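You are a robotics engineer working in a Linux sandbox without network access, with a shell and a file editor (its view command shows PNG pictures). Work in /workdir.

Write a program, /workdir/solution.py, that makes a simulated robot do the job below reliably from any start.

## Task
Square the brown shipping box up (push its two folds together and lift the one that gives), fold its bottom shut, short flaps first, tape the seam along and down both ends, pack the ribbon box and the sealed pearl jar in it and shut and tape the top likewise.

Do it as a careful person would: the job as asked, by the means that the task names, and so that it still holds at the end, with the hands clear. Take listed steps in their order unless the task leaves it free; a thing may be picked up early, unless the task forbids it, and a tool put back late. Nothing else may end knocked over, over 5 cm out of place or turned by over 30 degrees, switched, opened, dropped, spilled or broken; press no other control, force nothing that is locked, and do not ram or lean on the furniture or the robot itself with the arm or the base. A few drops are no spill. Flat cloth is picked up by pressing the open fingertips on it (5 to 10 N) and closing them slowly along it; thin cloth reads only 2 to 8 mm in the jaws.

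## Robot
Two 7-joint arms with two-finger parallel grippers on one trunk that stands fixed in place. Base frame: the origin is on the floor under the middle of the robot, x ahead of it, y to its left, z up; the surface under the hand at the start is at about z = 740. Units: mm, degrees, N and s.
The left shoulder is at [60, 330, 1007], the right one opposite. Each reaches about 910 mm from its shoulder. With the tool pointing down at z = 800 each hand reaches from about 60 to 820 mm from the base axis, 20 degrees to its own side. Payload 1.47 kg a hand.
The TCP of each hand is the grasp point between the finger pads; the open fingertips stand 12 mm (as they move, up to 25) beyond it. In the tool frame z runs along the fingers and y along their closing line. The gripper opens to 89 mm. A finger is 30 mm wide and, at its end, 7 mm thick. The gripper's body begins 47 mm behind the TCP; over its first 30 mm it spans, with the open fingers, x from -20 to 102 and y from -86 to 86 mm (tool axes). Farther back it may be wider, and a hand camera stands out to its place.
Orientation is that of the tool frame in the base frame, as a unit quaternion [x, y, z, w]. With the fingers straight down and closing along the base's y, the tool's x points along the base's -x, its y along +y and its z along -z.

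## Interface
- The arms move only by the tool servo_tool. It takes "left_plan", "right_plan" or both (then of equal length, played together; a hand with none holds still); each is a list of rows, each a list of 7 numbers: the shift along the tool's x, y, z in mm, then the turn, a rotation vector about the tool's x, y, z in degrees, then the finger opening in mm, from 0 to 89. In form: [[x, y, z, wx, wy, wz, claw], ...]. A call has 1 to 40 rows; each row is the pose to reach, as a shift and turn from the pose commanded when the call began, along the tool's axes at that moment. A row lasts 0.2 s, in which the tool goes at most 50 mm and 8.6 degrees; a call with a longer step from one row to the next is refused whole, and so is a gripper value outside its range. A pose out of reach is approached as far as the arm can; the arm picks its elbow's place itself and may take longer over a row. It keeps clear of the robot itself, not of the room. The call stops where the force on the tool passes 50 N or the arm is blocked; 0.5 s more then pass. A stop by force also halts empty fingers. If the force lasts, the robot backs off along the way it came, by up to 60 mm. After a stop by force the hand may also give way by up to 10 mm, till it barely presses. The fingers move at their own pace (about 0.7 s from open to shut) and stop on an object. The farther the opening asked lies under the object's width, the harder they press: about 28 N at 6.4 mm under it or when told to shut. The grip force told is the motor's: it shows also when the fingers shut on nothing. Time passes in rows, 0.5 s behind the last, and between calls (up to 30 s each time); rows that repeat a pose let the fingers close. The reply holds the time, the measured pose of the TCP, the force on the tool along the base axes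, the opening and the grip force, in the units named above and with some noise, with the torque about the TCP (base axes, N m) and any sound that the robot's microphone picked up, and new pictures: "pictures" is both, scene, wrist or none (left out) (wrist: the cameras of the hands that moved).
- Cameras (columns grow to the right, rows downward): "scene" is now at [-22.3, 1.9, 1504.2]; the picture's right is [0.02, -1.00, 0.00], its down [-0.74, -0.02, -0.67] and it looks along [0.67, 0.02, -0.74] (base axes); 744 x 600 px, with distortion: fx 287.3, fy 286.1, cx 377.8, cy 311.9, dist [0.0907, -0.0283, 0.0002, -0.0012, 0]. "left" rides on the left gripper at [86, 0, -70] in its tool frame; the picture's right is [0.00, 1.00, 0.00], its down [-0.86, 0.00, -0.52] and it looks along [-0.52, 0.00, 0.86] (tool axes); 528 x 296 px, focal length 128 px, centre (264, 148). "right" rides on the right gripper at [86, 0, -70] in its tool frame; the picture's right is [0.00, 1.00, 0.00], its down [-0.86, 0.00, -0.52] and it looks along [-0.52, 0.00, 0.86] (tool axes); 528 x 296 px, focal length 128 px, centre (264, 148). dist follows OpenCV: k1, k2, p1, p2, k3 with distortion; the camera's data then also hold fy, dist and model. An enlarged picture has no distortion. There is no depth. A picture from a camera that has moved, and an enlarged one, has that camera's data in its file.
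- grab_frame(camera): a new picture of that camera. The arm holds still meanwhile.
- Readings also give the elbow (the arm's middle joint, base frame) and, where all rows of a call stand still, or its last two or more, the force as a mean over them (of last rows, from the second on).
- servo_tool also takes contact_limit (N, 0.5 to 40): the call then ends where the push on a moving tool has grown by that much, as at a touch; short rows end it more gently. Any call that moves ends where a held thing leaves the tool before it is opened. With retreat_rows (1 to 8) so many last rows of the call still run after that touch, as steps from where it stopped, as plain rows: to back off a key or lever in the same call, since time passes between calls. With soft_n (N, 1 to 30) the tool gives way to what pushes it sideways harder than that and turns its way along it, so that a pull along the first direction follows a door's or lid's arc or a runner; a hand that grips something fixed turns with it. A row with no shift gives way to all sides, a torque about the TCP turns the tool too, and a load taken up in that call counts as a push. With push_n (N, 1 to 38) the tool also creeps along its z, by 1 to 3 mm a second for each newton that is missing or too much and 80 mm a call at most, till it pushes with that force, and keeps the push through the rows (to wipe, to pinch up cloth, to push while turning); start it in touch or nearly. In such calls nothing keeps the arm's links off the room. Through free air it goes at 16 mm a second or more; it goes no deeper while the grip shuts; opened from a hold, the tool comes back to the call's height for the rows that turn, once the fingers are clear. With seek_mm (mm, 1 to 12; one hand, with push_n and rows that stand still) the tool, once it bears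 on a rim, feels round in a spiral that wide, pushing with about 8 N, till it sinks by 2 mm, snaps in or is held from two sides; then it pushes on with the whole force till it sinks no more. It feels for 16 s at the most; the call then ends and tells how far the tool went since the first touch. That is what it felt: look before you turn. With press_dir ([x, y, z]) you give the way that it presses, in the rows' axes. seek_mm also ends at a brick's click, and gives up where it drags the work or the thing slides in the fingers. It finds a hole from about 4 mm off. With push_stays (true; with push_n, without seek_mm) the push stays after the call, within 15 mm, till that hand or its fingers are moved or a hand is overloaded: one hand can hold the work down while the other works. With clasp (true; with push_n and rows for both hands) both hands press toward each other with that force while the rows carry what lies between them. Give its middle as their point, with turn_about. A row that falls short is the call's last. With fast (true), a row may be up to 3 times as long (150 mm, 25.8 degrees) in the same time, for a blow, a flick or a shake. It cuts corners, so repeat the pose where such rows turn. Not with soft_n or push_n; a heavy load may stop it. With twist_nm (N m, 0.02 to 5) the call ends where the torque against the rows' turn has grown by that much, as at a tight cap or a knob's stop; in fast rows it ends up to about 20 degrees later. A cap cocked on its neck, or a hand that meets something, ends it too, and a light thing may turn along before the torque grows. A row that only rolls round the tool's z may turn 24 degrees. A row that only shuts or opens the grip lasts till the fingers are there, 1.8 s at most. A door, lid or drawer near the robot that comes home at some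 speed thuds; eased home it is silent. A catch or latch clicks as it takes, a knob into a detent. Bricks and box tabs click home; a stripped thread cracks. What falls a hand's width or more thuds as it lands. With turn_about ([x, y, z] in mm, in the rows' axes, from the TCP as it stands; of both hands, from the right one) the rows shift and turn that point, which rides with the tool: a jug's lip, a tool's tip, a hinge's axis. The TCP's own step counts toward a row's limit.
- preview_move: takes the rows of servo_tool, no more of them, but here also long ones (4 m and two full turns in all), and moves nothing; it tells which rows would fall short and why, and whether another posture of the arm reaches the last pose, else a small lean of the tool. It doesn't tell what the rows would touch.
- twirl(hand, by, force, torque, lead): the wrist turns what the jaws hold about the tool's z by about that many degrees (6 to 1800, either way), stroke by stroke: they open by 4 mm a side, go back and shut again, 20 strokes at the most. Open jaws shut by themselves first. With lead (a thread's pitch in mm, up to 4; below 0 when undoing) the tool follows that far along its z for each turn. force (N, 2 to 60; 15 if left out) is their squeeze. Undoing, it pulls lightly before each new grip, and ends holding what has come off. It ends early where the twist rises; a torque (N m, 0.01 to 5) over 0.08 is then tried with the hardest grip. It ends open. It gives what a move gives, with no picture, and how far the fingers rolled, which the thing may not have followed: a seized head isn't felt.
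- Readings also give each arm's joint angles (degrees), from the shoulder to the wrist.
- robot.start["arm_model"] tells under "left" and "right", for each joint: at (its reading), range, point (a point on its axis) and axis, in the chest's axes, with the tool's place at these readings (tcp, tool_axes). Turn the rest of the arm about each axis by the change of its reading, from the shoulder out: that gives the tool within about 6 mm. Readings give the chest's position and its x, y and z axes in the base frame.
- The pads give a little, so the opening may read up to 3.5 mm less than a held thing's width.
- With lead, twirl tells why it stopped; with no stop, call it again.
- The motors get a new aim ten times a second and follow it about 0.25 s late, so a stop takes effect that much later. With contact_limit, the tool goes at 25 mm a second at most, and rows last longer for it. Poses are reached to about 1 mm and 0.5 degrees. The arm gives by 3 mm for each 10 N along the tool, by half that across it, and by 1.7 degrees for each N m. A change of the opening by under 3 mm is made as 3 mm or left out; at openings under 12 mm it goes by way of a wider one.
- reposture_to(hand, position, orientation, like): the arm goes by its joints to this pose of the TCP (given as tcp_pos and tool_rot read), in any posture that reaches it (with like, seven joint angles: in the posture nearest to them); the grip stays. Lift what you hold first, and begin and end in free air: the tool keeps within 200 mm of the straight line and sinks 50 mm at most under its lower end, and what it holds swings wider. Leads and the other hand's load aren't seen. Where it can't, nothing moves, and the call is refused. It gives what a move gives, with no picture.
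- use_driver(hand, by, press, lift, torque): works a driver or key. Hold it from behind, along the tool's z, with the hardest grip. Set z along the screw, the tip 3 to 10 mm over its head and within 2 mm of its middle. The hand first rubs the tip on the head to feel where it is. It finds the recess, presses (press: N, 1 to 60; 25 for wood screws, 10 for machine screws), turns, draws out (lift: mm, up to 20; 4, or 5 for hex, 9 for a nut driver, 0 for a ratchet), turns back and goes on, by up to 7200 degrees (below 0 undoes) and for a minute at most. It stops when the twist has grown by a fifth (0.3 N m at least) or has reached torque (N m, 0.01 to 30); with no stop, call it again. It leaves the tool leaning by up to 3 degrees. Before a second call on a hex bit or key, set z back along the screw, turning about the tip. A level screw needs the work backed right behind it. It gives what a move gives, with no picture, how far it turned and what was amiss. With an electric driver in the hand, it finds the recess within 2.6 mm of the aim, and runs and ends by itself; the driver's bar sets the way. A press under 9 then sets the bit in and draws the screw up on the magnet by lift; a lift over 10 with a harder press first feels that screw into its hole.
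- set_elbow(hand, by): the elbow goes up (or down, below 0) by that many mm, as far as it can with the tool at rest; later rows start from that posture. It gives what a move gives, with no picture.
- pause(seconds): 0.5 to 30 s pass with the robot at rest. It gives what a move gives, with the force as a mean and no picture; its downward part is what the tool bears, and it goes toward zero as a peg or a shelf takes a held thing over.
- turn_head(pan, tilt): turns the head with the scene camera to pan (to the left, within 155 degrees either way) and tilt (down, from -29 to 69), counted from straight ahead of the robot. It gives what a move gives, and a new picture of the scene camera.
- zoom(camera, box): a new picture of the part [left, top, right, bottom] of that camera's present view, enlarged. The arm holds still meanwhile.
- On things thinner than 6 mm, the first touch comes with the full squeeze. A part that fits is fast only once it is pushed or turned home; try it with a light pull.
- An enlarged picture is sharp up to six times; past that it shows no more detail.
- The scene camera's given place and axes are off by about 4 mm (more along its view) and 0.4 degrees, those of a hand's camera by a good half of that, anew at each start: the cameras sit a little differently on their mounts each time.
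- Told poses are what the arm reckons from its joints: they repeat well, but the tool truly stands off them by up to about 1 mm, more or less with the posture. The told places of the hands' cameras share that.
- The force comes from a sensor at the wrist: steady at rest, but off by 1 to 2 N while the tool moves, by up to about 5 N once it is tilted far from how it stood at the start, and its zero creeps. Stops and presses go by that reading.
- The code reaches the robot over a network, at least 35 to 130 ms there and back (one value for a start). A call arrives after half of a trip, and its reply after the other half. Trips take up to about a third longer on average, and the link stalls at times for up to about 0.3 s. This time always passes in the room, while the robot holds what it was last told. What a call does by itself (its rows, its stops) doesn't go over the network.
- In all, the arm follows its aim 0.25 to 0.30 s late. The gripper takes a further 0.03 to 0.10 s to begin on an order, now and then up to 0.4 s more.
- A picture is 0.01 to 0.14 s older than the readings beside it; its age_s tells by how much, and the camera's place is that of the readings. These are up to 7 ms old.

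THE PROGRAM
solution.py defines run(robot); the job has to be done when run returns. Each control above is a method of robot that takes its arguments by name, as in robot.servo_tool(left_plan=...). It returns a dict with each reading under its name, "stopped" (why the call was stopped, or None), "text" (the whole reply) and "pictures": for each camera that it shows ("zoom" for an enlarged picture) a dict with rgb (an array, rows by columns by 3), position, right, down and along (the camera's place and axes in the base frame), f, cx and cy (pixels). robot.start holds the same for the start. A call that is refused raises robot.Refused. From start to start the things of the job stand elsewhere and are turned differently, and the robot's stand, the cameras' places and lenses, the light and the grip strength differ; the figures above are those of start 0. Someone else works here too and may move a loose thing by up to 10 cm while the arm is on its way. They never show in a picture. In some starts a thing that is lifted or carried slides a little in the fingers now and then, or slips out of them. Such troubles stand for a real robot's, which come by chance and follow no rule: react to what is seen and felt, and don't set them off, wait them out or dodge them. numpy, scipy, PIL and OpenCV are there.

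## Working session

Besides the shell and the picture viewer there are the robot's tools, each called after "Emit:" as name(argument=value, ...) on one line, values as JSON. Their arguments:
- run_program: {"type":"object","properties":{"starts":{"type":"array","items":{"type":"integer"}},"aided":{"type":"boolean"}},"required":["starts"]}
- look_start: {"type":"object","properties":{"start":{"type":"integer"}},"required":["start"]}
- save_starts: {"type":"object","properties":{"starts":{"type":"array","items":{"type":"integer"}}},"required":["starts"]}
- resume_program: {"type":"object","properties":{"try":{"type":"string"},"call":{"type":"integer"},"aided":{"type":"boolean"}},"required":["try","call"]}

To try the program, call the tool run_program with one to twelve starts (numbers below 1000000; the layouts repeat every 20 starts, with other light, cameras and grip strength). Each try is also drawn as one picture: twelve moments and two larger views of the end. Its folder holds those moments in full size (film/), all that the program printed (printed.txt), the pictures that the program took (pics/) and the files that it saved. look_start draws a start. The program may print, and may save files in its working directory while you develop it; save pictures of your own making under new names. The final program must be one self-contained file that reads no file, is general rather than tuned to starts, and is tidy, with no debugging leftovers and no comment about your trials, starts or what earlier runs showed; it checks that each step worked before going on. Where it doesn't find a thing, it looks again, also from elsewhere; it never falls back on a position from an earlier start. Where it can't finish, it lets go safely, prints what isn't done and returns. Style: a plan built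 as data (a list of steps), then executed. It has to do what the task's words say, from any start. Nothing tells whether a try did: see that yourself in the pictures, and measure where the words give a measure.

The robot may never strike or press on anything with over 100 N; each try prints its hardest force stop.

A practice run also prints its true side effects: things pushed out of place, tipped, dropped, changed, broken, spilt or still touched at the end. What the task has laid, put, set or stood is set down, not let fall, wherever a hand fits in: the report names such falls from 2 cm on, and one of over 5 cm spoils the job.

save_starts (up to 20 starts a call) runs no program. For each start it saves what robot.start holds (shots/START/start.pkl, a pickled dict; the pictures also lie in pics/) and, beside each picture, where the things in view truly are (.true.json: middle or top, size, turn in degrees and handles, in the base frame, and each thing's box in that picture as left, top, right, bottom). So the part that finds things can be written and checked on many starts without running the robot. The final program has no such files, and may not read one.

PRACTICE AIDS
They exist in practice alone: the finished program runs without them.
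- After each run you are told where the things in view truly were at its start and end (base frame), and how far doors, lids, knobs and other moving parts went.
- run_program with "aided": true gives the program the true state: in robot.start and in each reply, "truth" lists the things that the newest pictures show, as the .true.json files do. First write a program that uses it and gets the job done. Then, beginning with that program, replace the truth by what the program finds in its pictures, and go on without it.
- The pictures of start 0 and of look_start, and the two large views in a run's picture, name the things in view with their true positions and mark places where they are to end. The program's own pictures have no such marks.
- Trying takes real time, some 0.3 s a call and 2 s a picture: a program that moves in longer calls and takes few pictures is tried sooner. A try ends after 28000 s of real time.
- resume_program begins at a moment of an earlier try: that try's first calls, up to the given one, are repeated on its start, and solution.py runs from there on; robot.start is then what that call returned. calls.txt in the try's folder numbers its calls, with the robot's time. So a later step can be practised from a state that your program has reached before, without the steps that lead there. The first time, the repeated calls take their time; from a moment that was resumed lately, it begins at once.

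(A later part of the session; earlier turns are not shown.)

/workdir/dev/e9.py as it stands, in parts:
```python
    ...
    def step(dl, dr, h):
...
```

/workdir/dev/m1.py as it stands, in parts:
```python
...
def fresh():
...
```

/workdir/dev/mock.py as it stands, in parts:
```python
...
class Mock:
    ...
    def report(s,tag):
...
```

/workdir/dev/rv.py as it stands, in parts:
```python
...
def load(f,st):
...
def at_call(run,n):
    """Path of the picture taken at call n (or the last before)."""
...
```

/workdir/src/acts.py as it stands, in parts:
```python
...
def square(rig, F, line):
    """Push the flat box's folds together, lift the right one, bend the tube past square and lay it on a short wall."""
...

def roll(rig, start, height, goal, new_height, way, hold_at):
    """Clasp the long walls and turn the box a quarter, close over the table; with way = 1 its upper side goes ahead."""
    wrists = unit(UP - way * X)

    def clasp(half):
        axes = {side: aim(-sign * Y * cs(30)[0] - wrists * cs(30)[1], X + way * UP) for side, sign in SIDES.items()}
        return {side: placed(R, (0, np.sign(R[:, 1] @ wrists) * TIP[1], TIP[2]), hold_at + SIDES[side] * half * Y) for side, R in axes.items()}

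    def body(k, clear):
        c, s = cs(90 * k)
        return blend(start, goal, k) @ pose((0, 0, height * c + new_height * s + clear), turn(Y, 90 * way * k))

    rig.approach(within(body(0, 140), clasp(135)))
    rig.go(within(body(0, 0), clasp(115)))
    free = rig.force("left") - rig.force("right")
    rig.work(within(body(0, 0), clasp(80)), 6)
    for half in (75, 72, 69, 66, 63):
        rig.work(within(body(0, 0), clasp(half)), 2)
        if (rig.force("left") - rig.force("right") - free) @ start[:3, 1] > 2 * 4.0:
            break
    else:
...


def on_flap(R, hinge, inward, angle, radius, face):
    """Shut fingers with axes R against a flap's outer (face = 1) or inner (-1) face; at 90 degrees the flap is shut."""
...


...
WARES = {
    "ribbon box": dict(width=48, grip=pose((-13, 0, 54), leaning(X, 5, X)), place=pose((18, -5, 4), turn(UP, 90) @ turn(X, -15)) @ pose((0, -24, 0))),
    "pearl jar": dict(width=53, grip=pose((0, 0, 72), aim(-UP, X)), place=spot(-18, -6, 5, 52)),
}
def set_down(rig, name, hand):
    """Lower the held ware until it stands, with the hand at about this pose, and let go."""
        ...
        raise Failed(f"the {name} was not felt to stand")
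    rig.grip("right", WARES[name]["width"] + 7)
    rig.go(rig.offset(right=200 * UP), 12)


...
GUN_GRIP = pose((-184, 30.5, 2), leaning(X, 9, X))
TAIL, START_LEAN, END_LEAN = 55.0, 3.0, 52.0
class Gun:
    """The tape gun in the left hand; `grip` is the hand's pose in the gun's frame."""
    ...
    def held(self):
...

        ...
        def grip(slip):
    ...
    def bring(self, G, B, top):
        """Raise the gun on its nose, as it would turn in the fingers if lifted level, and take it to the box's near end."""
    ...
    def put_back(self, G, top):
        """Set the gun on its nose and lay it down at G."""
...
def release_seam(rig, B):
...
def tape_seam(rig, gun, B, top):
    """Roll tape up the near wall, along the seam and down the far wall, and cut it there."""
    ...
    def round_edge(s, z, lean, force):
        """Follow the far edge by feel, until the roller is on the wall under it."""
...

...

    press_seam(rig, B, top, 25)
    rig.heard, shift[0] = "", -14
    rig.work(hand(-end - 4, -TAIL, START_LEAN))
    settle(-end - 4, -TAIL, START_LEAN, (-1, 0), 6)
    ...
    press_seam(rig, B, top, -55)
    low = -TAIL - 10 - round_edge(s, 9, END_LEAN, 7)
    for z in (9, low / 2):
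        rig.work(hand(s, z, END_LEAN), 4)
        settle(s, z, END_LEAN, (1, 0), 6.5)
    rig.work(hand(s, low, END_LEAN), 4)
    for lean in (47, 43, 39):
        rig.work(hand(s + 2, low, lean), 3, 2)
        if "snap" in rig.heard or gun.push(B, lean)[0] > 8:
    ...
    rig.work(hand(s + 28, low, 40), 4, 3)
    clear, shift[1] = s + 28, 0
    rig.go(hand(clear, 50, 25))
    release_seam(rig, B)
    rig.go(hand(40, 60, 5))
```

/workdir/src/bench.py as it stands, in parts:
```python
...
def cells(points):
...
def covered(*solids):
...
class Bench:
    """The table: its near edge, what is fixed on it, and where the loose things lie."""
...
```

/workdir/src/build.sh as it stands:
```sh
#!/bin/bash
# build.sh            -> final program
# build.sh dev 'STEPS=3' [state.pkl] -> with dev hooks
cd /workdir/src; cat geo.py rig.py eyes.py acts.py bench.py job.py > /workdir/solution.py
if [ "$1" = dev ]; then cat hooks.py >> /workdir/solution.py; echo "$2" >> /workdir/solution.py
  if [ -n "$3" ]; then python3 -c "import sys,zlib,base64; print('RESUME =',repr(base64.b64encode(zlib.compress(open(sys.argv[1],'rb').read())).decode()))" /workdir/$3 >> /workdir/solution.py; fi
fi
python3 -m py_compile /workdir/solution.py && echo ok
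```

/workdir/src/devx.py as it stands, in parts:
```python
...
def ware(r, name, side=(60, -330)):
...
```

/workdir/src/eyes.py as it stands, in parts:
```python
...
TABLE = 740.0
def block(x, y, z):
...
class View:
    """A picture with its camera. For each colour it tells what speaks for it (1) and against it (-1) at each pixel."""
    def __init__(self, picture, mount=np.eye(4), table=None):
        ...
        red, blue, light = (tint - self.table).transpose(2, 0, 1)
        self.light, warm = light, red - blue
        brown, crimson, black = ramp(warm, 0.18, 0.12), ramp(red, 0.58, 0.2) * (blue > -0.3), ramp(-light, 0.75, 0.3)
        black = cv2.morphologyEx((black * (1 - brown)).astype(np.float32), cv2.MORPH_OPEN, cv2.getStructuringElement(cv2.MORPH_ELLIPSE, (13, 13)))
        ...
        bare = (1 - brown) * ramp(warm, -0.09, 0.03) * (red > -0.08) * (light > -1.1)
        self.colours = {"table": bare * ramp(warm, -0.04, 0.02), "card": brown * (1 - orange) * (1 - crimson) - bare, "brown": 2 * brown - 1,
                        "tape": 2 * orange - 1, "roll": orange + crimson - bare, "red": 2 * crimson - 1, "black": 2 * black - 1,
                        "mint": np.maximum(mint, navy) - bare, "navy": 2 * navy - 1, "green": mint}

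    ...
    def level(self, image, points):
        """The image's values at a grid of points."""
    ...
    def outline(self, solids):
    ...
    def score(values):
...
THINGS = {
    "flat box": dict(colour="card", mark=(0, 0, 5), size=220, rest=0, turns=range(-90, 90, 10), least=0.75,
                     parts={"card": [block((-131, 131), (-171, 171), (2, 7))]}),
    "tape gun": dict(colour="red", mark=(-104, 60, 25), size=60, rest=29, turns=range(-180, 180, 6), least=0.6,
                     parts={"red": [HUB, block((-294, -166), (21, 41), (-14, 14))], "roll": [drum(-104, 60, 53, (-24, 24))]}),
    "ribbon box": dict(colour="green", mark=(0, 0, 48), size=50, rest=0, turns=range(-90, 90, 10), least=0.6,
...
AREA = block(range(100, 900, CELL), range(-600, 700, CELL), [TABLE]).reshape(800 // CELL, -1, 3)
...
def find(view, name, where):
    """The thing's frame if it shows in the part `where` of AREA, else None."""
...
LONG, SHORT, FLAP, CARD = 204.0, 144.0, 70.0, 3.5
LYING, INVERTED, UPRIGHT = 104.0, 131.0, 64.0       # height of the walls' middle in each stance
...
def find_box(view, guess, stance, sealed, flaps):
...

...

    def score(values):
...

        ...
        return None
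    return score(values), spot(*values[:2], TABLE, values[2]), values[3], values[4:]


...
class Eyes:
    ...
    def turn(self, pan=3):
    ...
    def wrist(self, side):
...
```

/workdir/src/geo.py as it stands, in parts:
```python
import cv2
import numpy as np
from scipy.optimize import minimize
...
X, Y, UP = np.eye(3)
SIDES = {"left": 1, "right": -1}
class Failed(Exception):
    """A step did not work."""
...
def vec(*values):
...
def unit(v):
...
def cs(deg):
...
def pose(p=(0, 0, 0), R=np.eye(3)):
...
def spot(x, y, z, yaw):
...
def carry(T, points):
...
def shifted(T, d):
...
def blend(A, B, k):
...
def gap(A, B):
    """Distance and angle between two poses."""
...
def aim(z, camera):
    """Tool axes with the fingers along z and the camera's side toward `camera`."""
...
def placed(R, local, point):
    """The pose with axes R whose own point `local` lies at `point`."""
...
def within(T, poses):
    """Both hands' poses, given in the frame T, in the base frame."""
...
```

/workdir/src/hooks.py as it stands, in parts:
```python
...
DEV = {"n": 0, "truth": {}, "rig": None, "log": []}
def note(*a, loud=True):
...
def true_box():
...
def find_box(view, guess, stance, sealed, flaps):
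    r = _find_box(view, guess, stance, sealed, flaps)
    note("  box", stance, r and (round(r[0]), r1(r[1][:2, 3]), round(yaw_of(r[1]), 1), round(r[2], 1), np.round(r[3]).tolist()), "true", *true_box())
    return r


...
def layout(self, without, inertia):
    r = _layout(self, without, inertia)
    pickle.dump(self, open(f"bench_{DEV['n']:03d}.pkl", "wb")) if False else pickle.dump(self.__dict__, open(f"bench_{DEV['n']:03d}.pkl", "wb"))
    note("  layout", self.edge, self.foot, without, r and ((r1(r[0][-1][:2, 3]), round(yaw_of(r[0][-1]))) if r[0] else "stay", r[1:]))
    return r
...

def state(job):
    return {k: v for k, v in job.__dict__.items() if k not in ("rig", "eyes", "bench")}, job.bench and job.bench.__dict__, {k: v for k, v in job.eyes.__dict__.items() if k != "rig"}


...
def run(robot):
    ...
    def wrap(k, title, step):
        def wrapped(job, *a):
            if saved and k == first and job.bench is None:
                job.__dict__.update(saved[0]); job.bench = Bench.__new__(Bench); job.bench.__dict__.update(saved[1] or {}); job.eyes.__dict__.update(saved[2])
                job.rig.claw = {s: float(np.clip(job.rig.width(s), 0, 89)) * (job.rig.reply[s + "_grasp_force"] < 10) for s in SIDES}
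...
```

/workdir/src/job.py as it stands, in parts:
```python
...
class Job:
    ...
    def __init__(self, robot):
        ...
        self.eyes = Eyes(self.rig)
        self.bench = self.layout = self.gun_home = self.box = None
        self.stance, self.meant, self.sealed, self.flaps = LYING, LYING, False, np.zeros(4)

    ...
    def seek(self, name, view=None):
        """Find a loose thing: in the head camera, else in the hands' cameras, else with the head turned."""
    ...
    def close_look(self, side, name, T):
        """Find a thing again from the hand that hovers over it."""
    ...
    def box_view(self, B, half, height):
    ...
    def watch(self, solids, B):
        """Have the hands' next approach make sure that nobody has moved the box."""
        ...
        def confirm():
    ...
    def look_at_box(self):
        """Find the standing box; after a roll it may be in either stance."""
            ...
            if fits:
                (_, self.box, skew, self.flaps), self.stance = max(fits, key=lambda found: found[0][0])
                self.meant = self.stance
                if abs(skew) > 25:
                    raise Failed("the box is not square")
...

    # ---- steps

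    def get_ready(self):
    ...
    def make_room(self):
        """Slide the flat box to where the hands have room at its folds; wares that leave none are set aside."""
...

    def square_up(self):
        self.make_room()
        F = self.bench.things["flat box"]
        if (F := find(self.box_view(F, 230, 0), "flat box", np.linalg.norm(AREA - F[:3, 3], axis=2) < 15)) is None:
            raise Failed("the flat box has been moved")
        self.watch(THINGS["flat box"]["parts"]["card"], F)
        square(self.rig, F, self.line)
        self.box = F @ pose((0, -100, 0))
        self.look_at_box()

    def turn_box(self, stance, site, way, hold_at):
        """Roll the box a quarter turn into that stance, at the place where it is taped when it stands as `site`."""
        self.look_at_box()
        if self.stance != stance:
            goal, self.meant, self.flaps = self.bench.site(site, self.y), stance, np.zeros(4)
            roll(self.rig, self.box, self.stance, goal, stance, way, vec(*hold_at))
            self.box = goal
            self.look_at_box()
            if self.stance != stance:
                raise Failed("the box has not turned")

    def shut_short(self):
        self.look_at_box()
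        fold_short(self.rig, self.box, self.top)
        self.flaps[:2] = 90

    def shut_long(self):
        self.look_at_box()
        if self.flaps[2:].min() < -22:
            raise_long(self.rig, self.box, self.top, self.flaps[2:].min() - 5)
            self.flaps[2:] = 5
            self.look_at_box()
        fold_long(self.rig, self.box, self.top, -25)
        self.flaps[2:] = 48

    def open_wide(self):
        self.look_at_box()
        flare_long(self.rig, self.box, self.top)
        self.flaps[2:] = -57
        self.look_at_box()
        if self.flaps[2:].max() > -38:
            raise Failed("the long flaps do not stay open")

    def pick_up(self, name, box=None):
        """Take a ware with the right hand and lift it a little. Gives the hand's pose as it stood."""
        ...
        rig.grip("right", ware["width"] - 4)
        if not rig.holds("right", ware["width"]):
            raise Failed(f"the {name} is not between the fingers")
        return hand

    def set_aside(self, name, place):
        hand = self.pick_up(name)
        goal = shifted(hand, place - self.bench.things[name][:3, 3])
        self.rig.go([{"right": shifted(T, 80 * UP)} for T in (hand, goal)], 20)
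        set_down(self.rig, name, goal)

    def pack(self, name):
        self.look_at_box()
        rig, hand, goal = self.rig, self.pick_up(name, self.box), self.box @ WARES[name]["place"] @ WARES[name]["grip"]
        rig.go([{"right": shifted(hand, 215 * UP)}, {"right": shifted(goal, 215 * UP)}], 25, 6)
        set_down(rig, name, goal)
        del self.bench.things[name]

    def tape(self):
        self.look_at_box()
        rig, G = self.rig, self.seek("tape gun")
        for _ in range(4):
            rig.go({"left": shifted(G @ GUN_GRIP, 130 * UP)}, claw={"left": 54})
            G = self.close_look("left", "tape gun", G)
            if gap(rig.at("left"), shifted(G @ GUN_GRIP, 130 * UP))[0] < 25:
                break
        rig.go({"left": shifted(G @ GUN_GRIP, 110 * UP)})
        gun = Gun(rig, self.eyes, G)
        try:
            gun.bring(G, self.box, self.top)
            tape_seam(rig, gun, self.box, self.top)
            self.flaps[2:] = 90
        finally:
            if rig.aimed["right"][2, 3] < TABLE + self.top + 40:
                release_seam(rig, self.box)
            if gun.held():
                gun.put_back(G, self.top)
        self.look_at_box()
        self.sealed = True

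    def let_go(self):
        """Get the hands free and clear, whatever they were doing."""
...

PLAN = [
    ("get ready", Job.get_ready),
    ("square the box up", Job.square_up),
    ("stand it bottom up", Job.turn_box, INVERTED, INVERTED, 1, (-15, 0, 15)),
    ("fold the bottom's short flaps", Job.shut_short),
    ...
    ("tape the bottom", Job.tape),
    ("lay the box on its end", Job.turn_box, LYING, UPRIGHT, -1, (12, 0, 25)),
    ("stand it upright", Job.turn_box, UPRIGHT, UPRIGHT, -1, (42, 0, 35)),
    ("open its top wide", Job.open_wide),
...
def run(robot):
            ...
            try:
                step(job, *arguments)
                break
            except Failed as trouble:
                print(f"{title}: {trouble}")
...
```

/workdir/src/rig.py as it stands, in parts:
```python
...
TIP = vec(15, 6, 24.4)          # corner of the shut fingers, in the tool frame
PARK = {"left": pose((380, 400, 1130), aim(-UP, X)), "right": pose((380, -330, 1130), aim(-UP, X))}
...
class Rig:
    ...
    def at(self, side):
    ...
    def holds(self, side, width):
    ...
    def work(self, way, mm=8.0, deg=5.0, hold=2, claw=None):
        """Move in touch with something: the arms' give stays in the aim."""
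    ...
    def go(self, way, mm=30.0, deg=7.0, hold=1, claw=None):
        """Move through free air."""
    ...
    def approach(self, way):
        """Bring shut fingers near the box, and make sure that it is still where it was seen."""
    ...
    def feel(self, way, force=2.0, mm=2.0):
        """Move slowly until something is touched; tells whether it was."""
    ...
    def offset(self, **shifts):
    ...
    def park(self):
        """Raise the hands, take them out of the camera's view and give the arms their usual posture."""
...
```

View /workdir/pics/a.png

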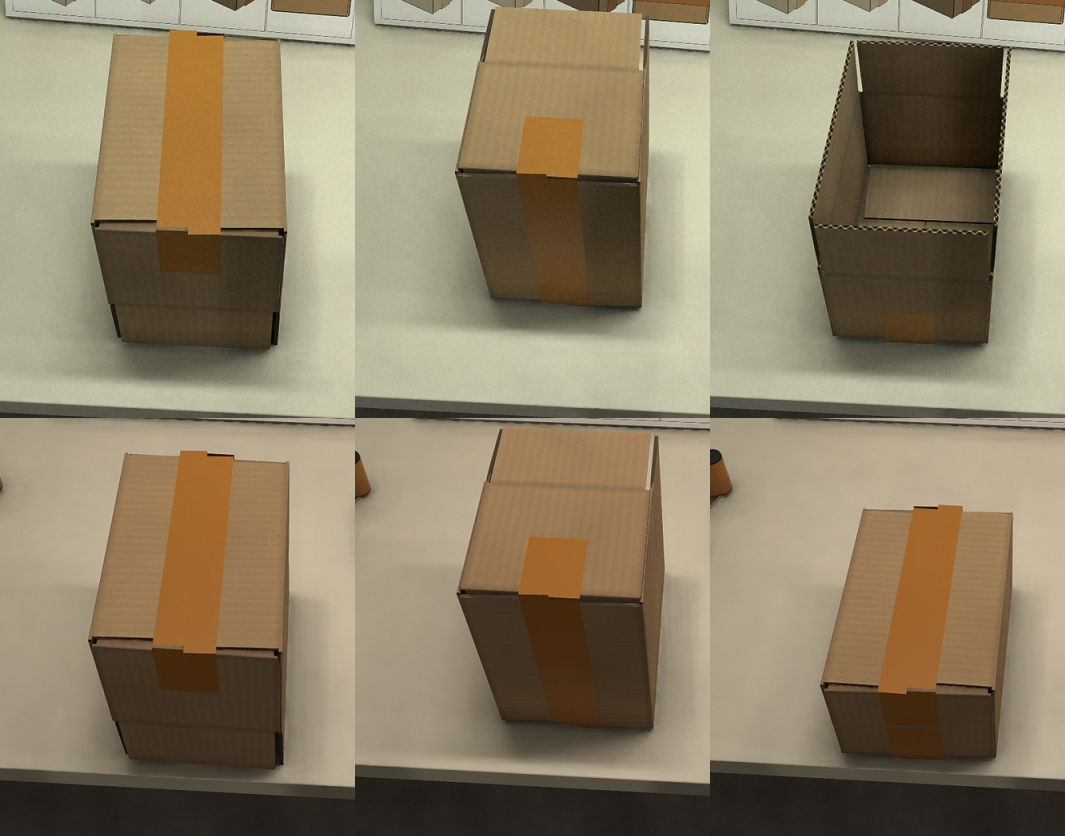

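```bash
cd /workdir; python3 - <<'EOF'
p='src/eyes.py'; s=open(p).read()
s=s.replace('''        self.light, warm = light, red - blue
''','''        self.light, self.warm = light, (warm := red - blue)
''')
s=s.replace('''"brown": 2 * brown - 1,
                        "tape": 2 * orange - 1, "roll"''','''"brown": 2 * brown - 1,
                        "roll"''')
s=s.replace('''    return score(values), spot(*values[:2], TABLE, values[2]), values[3], values[4:]
''','''    return score(values) - 15 * np.linalg.norm(values[:2] - guess[:2, 3]), spot(*values[:2], TABLE, values[2]), values[3], values[4:]


def tape_contrast(view, B, top):
    """How much more orange than the card beside it the seam shows, at its palest place from the near wall to the far end."""
    path = np.vstack([block([-LONG / 2 - 2], [0], top - np.arange(16, 41, 6)), block(range(-90, 91, 10), [0], [top])])

    def across(ys):
        return view.level(view.warm, carry(B, path[:, None] + np.outer(ys, Y)))

    return (across((-10, -6, 6, 10)).min(1) - np.median(across((-58, -52, -46, 46, 52, 58)), axis=1)).min()
''')
open(p,'w').write(s)

p='src/acts.py'; s=open(p).read()
a=s.index('def roll(');b=s.index('def on_flap')
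s=s[:a]+'''def cramped(B):
    """Whether an arm would have to fold too far to clasp the box with its wrist toward the robot."""
    return carry(B, block([-107], (-320, 320), [0]))[:, 0].min() < 250


def roll(rig, start, height, goal, new_height, way, hold_at, force):
    """Clasp the long walls and take the box to the goal, close over the table, turning it a quarter ahead (way = 1), back (-1) or not (0)."""
    wrists = unit(UP - way * X)

    def clasp(half):
        axes = {side: aim(-sign * Y * cs(30)[0] - wrists * cs(30)[1], X + way * UP) for side, sign in SIDES.items()}
        return {side: placed(R, (0, np.sign(R[:, 1] @ wrists) * TIP[1], TIP[2]), hold_at + SIDES[side] * half * Y) for side, R in axes.items()}

    def body(k, clear):
        c, s = cs(90 * abs(way) * k)
        return blend(start, goal, k) @ pose((0, 0, height * c + new_height * s + clear), turn(Y, 90 * way * k))

    rig.approach(within(body(0, 140), clasp(135)))
    rig.go(within(body(0, 0), clasp(115)))
    free = rig.force("left") - rig.force("right")
    rig.work(within(body(0, 0), clasp(80)), 6)
    for half in range(75, 59, -3):
        rig.work(within(body(0, 0), clasp(half)), 2)
        if (rig.force("left") - rig.force("right") - free) @ start[:3, 1] > 2 * force:
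            break
    else:
        raise Failed("the box was not felt between the hands")
    rig.work([within(body(k, 14), clasp(half)) for k in np.linspace(0, 1, 13)] + [within(body(1, 9), clasp(half))], 14, 5)
    rig.feel(within(body(1, -12), clasp(half)), 2.5, 1.5)
    across = goal[:3, 1]
    rig.work(rig.offset(left=30 * across, right=-30 * across), 5)
    rig.go([rig.offset(left=50 * across + 70 * UP, right=-50 * across + 70 * UP), PARK])


'''+s[b:]
s=s.replace('''    low = -TAIL - 10 - round_edge(s, 9, END_LEAN, 7)
''','''    low = -TAIL - 5 - round_edge(s, 9, END_LEAN, 7)
    rig.heard = ""
''')
s=s.replace('''    rig.work(hand(s, low, END_LEAN), 4)
    for lean''','''    rig.work(hand(s, low, END_LEAN), 4)
    unrolled = "rip" in rig.heard
    for lean''')
s=s.replace('''    rig.go(hand(40, 60, 5))
''','''    rig.go(hand(40, 60, 5))
    if not unrolled:
        raise Failed("no tape was heard to unroll on the far wall")
''')
s=s.replace('''    rig.heard, shift[0] = "", -14
''','''    shift[0] = -14
''')
s=s.replace('''    clear, shift[1] = s + 28, 0
    rig.go(hand(clear, 50, 25))''','''    shift[1] = 0
    rig.go(hand(s + 28, 50, 25))''')
s=s.replace('''    rig.grip("right", WARES[name]["width"] + 7)
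''','''    if not rig.holds("right", WARES[name]["width"]):
        raise Failed(f"the {name} has slipped out")
    rig.grip("right", WARES[name]["width"] + 7)
''')
open(p,'w').write(s)

p='src/job.py'; s=open(p).read()
s=s.replace('''        self.bench = self.layout = self.gun_home = self.box = None
''','''        self.bench = self.line = self.y = self.box = self.put_down = None
        self.lifted = set()
''')
s=s.replace('''                (_, self.box, skew, self.flaps), self.stance = max(fits, key=lambda found: found[0][0])
                self.meant = self.stance
''','''                (_, self.box, skew, flaps), self.stance = max(fits, key=lambda found: found[0][0])
                self.meant, self.flaps[2:] = self.stance, flaps[2:]
''')
s=s.replace('''    # ---- steps
''','''    def lies_in_box(self, name):
        """Look into the open box with the right hand's camera."""
        self.rig.go({"right": self.box @ pose((-80, 0, 290), aim(-UP, X))})
        view = self.eyes.wrist("right")
        inside = view.outline([carry(self.box, block((-LONG / 2, LONG / 2), (-SHORT / 2, SHORT / 2), (0, 70)))]) > 0
        return (view.colours[THINGS[name]["colour"]][inside] > 0.5).sum() > 40

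    # ---- steps
''')
a=s.index('    def square_up');b=s.index('    def shut_short')
s=s[:a]+'''    def square_up(self):
        if self.box is not None:
            with suppress(Failed):
                return self.look_at_box()
        self.make_room()
        F = self.bench.things["flat box"]
        if (F := find(self.box_view(F, 230, 0), "flat box", np.linalg.norm(AREA - F[:3, 3], axis=2) < 15)) is None:
            raise Failed("the flat box has been moved")
        self.watch(THINGS["flat box"]["parts"]["card"], F)
        self.box = F @ pose((0, -100, 0))
        square(self.rig, F, self.line)
        self.look_at_box()

    def move_box(self, goal, stance, way, hold_at):
        packed = not WARES.keys() & self.bench.things.keys()
        self.meant = stance
        roll(self.rig, self.box, self.stance, goal, stance, way, vec(*hold_at), 7 if packed else 4)
        self.box = goal
        self.look_at_box()
        if self.stance != stance:
            raise Failed("the box has not turned")

    def turn_box(self, stance, way, hold_at):
        """Roll the box a quarter turn into that stance."""
        self.look_at_box()
        if self.stance != stance:
            site, self.flaps = self.bench.site(INVERTED, self.y), np.zeros(4)
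            if way > 0 and cramped(self.box):
                self.move_box(site, self.stance, 0, (0, 0, 15))
            self.move_box(site, stance, way, hold_at)

    def bring_to_site(self):
        """Look at the box, and carry it to where it can be taped if it stands elsewhere."""
        self.look_at_box()
        site = self.bench.site(self.stance, self.y)
        x, y, _ = self.box[:3, 3] - site[:3, 3]
        if abs(x) > 14 or abs(y) > 30 or gap(self.box, site)[1] > 7:
            self.move_box(site, self.stance, 0, (0, 0, 25))

'''+s[b:]
s=s.replace('''    def open_wide(self):
        self.look_at_box()
''','''    def open_wide(self):
        if self.flaps[2:].min() > -22:
            self.bring_to_site()
        else:
            self.look_at_box()
''')
a=s.index('        if not rig.holds("right", ware["width"]):');b=s.index('PLAN = [')
s=s[:a]+'''        if not rig.holds("right", ware["width"]):
            raise Failed(f"the {name} is not between the fingers")
        self.lifted.add(name)
        self.put_down = lambda: self.deliver(name, hand, 230) if rig.holds("right", ware["width"]) else None
        return hand

    def deliver(self, name, goal, height):
        """Take the held ware up, across at that height over the hand's goal, and set it down there."""
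        rig = self.rig
        rig.go([rig.offset(right=UP * (goal[2, 3] + height - rig.aimed["right"][2, 3])), {"right": shifted(goal, height * UP)}], 25, 6)
        set_down(rig, name, goal)

    def set_aside(self, name, place):
        hand = self.pick_up(name)
        self.deliver(name, shifted(hand, place - self.bench.things[name][:3, 3]), 80)

    def pack(self, name):
        self.look_at_box()
        if not (name in self.lifted and self.lies_in_box(name)):
            self.rig.park()
            hand, goal = self.pick_up(name, self.box), self.box @ WARES[name]["place"] @ WARES[name]["grip"]
            self.rig.go([{"right": shifted(T, 215 * UP)} for T in (hand, goal)], 25, 6)
            self.rig.confirm()
            set_down(self.rig, name, goal)
            if not self.lies_in_box(name):
                raise Failed(f"the {name} is not in the box")
        del self.bench.things[name]

    def tape(self):
        self.bring_to_site()
        rig, G = self.rig, self.seek("tape gun")
        for _ in range(4):
            rig.go({"left": shifted(G @ GUN_GRIP, 130 * UP)}, claw={"left": 54})
            G = self.close_look("left", "tape gun", G)
            if gap(rig.at("left"), shifted(G @ GUN_GRIP, 130 * UP))[0] < 25:
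                break
        rig.go({"left": shifted(G @ GUN_GRIP, 110 * UP)})
        gun = Gun(rig, self.eyes, G)

        def put_down():
            if rig.aimed["right"][2, 3] < TABLE + self.top + 40:
                release_seam(rig, self.box)
            if gun.held():
                gun.put_back(G, self.top)

        self.put_down = put_down
        gun.bring(G, self.box, self.top)
        tape_seam(rig, gun, self.box, self.top)
        self.flaps[2:] = 90
        put_down()
        self.look_at_box()
        if tape_contrast(self.box_view(self.box, 150, self.top), self.box, self.top) < 0.12:
            raise Failed("the tape does not cover the seam")
        self.sealed = True

    def let_go(self):
        """Get the hands free and clear, whatever they were doing."""
        for release in (self.put_down, self.rig.park):
            self.rig.aimed = {side: self.rig.at(side) for side in SIDES}
            with suppress(Failed):
                release and release()
        self.put_down = None


'''+s[b:]
s=s.replace('''Job.turn_box, INVERTED, INVERTED, 1,''','''Job.turn_box, INVERTED, 1,''').replace('LYING, UPRIGHT, -1','LYING, -1').replace('UPRIGHT, UPRIGHT, -1','UPRIGHT, -1')
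s=s.replace('''                step(job, *arguments)
''','''                step(job, *arguments)
                job.put_down = None
''')
open(p,'w').write(s)
p='src/geo.py'; s=open(p).read()
s=s.replace('import cv2\n','from contextlib import suppress\n\nimport cv2\n')
open(p,'w').write(s)
p='src/hooks.py'; s=open(p).read()
s=s.replace('''if k not in ("rig", "eyes", "bench")}, job.bench and job.bench.__dict__,''','''if k not in ("rig", "eyes", "bench", "put_down")}, job.bench and pack_bench(job.bench),''')
s=s.replace('''def state(job):''','''def pack_bench(b):
    d = dict(b.__dict__); v = d["view"]
    d["view"] = dict(camera=v.camera, f=v.f, centre=v.centre, shape=v.shape)
    return d


def unpack_bench(d):
    b = Bench.__new__(Bench); b.__dict__.update(d)
    if d:
        b.view = View.__new__(View); b.view.__dict__.update(d["view"])
    return b


_tc = tape_contrast
def tape_contrast(view, B, top):
    r = _tc(view, B, top); note("  tape contrast", round(float(r), 2)); return r


def state(job):''')
s=s.replace('''job.bench = Bench.__new__(Bench); job.bench.__dict__.update(saved[1] or {});''','''job.bench = unpack_bench(saved[1] or {});''')
s=s.replace('''    pickle.dump(self, open(f"bench_{DEV['n']:03d}.pkl", "wb")) if False else pickle.dump(self.__dict__, open(f"bench_{DEV['n']:03d}.pkl", "wb"))
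''','')
s=s.replace('''"true", *true_box())''','''"true", *true_box(), loud=False)''')
open(p,'w').write(s)
EOF
src/build.sh dev 'STEPS=99;TRIES=2;VERBOSE=False'
cat > /tmp/a.py <<'EOF'
from rv import *
for run,n,x,y,yaw,top in (('044_start0',160,443,62.8,2.8,195),('044_start0',72,442,60.9,2.8,195),('046_start4',166,444.7,100.8,1.8,195),('046_start4',359,444.2,103.8,-.9,128)):
    st=state(run); rgb,v=load(at_call(run,n),st); B=spot(x,y,740,yaw)
    print(run,n,tape_contrast(v,B,top), v.level(v.warm,carry(B,block([-104],[0,45],top-np.arange(4,90,6)).reshape(2,-1,3))).round(1).tolist())
for run,n,name in (('046_start4',210,'ribbon box'),):
    pass
EOF
dev/py /tmp/a.py | sed 's/\(\.[0-9]\)[0-9]\{6,\}/\1/g'
cat > dev/m2.py <<'EOF'
from m1 import *
class E:  pass
def tr(f,*a):
    try: f(*a)
    except Failed as e: return
def fake(rig):
    rig.n=0
    def force(side):
        rig.n+=1; return vec(0,SIDES[side]*rig.n*2,0)
    rig.force=force
for (x,y,yaw),goal,way,h0,h1,hold in (((340,-130,-15),(400,0,0),0,104,104,(0,0,15)),((340,110,15),(400,140,0),0,104,104,(0,0,15)),((360,-100,0),(400,0,0),1,104,131,(-15,0,15)),((440,-100,-14),(400,0,0),1,104,131,(-15,0,15)),((440,110,14),(400,140,0),1,104,131,(-15,0,15)),
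    ((400,0,-1.4),(400,0,-1.4),-1,131,104,(12,0,25)),((400,140,-1.4),(400,140,-1.4),-1,131,104,(12,0,25)),((400,0,-1.4),(400,0,-1.4),-1,104,64,(42,0,35)),((400,140,-1.4),(400,140,-1.4),-1,104,64,(42,0,35)),
    ((400,0,-1.4),(365,0,-10),0,64,64,(0,0,25)),((400,140,-1.4),(365,140,-10),0,64,64,(0,0,25))):
    m,rig=fresh(); fake(rig)
    tr(roll,rig,spot(x,y,740,yaw),h0,spot(*goal[:2],740,goal[2]),h1,way,vec(*hold),4)
    m.report(str((x,y,yaw,way)))
EOF
dev/py dev/m2.py | cut -c1-130
```

```text
ok
044_start0 160 0.5 [[0.8, 1.2, 1.1, 1.1, 1.1, 1.1, 1.1, 1.1, 1.1, 1.1, 0.5, 0.4, 0.4, 0.4, 0.3], [0.4, 0.4, 0.3, 0.4, 0.4, 0.4, 0.4, 0.4, 0.4, 0.4, 0.3, 0.4, 0.4, 0.4, 0.4]]
044_start0 72 -0.4 [[0.3, 0.4, 0.3, 0.4, 0.4, 0.4, 0.4, 0.4, 0.4, 0.4, 0.4, 0.3, 0.4, 0.4, 0.4], [0.3, 0.4, 0.3, 0.4, 0.3, 0.4, 0.4, 0.4, 0.4, 0.4, 0.4, 0.3, 0.3, 0.4, 0.3]]
046_start4 166 0.5 [[0.8, 1.2, 1.2, 1.2, 1.2, 1.2, 1.2, 1.2, 1.2, 1.2, 0.4, 0.4, 0.4, 0.4, 0.4], [0.4, 0.4, 0.4, 0.4, 0.4, 0.4, 0.4, 0.4, 0.4, 0.4, 0.4, 0.4, 0.4, 0.4, 0.4]]
046_start4 359 0.4 [[1.2, 1.2, 1.2, 1.2, 1.2, 1.2, 1.2, 1.2, 1.2, 1.0, 0.6, 1.1, 1.1, 1.1, 1.1], [0.3, 0.4, 0.4, 0.4, 0.4, 0.4, 0.4, 0.4, 0.4, 0.4, 0.4, 0.4, 0.4, 0.4, 0.4]]
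== (340, -130, -15, 0): arms 330 
   l -5..27 -28..10 -15..3 116..149 -2..84 57..91 -56..-8 | elbow z>1286 wrist z>936 x 305..379
   r -4..44 -52..3 -45..-2 117..174 -6..83 50..92 -56..7 | elbow z>1220 wrist z>936 x 178..358
== (340, 110, 15, 0): arms 331 
   l -5..26 -54..8 -50..-8 116..175 -8..65 49..92 -62..-3 | elbow z>1215 wrist z>936 x 177..364
   r 1..29 -30..10 -5..4 117..146 -1..100 47..92 -53..1 | elbow z>1286 wrist z>936 x 304..379
== (360, -100, 0, 1): arms 330 
   l -1..63 -56..26 -58..-7 115..169 -19..144 15..105 -126..12 | elbow z>1214 wrist z>917 x 188..467
   r 1..70 -61..31 -80..-2 116..177 -18..76 21..110 -97..22 | elbow z>1181 wrist z>917 x 186..468
== (440, -100, -14, 1): arms 331 
   l -1..43 -34..21 -38..-7 115..144 -13..109 51..100 -109..5 | elbow z>1264 wrist z>917 x 294..465
   r 1..109 -89..48 -139..-2 114..177 3..78 -26..113 -97..-2 | elbow z>1013 wrist z>917 x 187..469
== (440, 110, 14, 1): arms 331 
   l -2..96 -87..46 -138..-8 111..176 1..73 -22..126 -102..-10 | elbow z>1023 wrist z>917 x 188..481
   r 2..45 -33..24 -28..-1 117..144 -10..111 48..93 -109..16 | elbow z>1255 wrist z>917 x 293..458
== (400, 0, -1.4, -1): arms 331 
   l -27..14 -44..17 -10..10 111..167 2..115 53..103 -119..7 | elbow z>1255 wrist z>909 x 233..466
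   r -26..14 -48..15 -8..18 114..171 5..121 51..100 -120..8 | elbow z>1241 wrist z>909 x 219..449
== (400, 140, -1.4, -1): arms 331 
   l -26..-0 -37..22 -30..10 107..163 1..80 68..117 -117..-3 | elbow z>1258 wrist z>909 x 241..474
   r -13..24 -47..19 0..20 114..165 4..150 32..95 -128..17 | elbow z>1245 wrist z>909 x 215..444
== (400, 0, -1.4, -1): arms 331 
   l -28..13 -45..24 -10..11 110..169 2..117 53..102 -122..6 | elbow z>1251 wrist z>899 x 227..496
   r -27..13 -50..21 -8..18 113..173 5..122 51..99 -123..7 | elbow z>1236 wrist z>899 x 212..480
== (400, 140, -1.4, -1): arms 331 
   l -28..-1 -38..29 -29..11 104..165 1..80 68..117 -120..-3 | elbow z>1239 wrist z>899 x 235..503
   r -12..25 -48..25 0..19 114..166 4..152 30..94 -130..15 | elbow z>1241 wrist z>899 x 208..474
== (400, 0, -1.4, 0): arms 331 
   l -2..22 -28..10 -20..-8 116..147 -4..84 61..92 -62..-8 | elbow z>1286 wrist z>906 x 305..383
   r -3..26 -39..6 -19..2 117..168 1..102 51..92 -65..-1 | elbow z>1266 wrist z>906 x 246..356
== (400, 140, -1.4, 0): arms 331 
   l -2..10 -28..15 -32..-9 116..144 -5..64 74..92 -68..-7 | elbow z>1278 wrist z>906 x 305..391
   r 1..35 -39..14 -2..8 117..162 -1..127 39..92 -67..4 | elbow z>1269 wrist z>906 x 245..353
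```

```bash
cd /workdir; python3 - <<'EOF'
p='src/job.py'; s=open(p).read()
a=s.index('        view = self.eyes.wrist("right")\n        inside');b=s.index('    # ---- steps')
s=s[:a]+'''        inside = covered(carry(self.box, block((-LONG / 2, LONG / 2), (-SHORT / 2, SHORT / 2), [0])))
        W = find(self.eyes.wrist("right"), name, inside)
        return W is not None and inside[tuple(cells(W[:3, 3]))]

'''+s[b:]
s=s.replace('self.top) < 0.12','self.top) < 0.22')
open(p,'w').write(s)
p='src/acts.py'; s=open(p).read()
s=s.replace('[:, 0].min() < 250','[:, 0].min() < 265')
open(p,'w').write(s)
EOF
src/build.sh dev 'STEPS=99;TRIES=3;VERBOSE=False'
```

```text
ok
```

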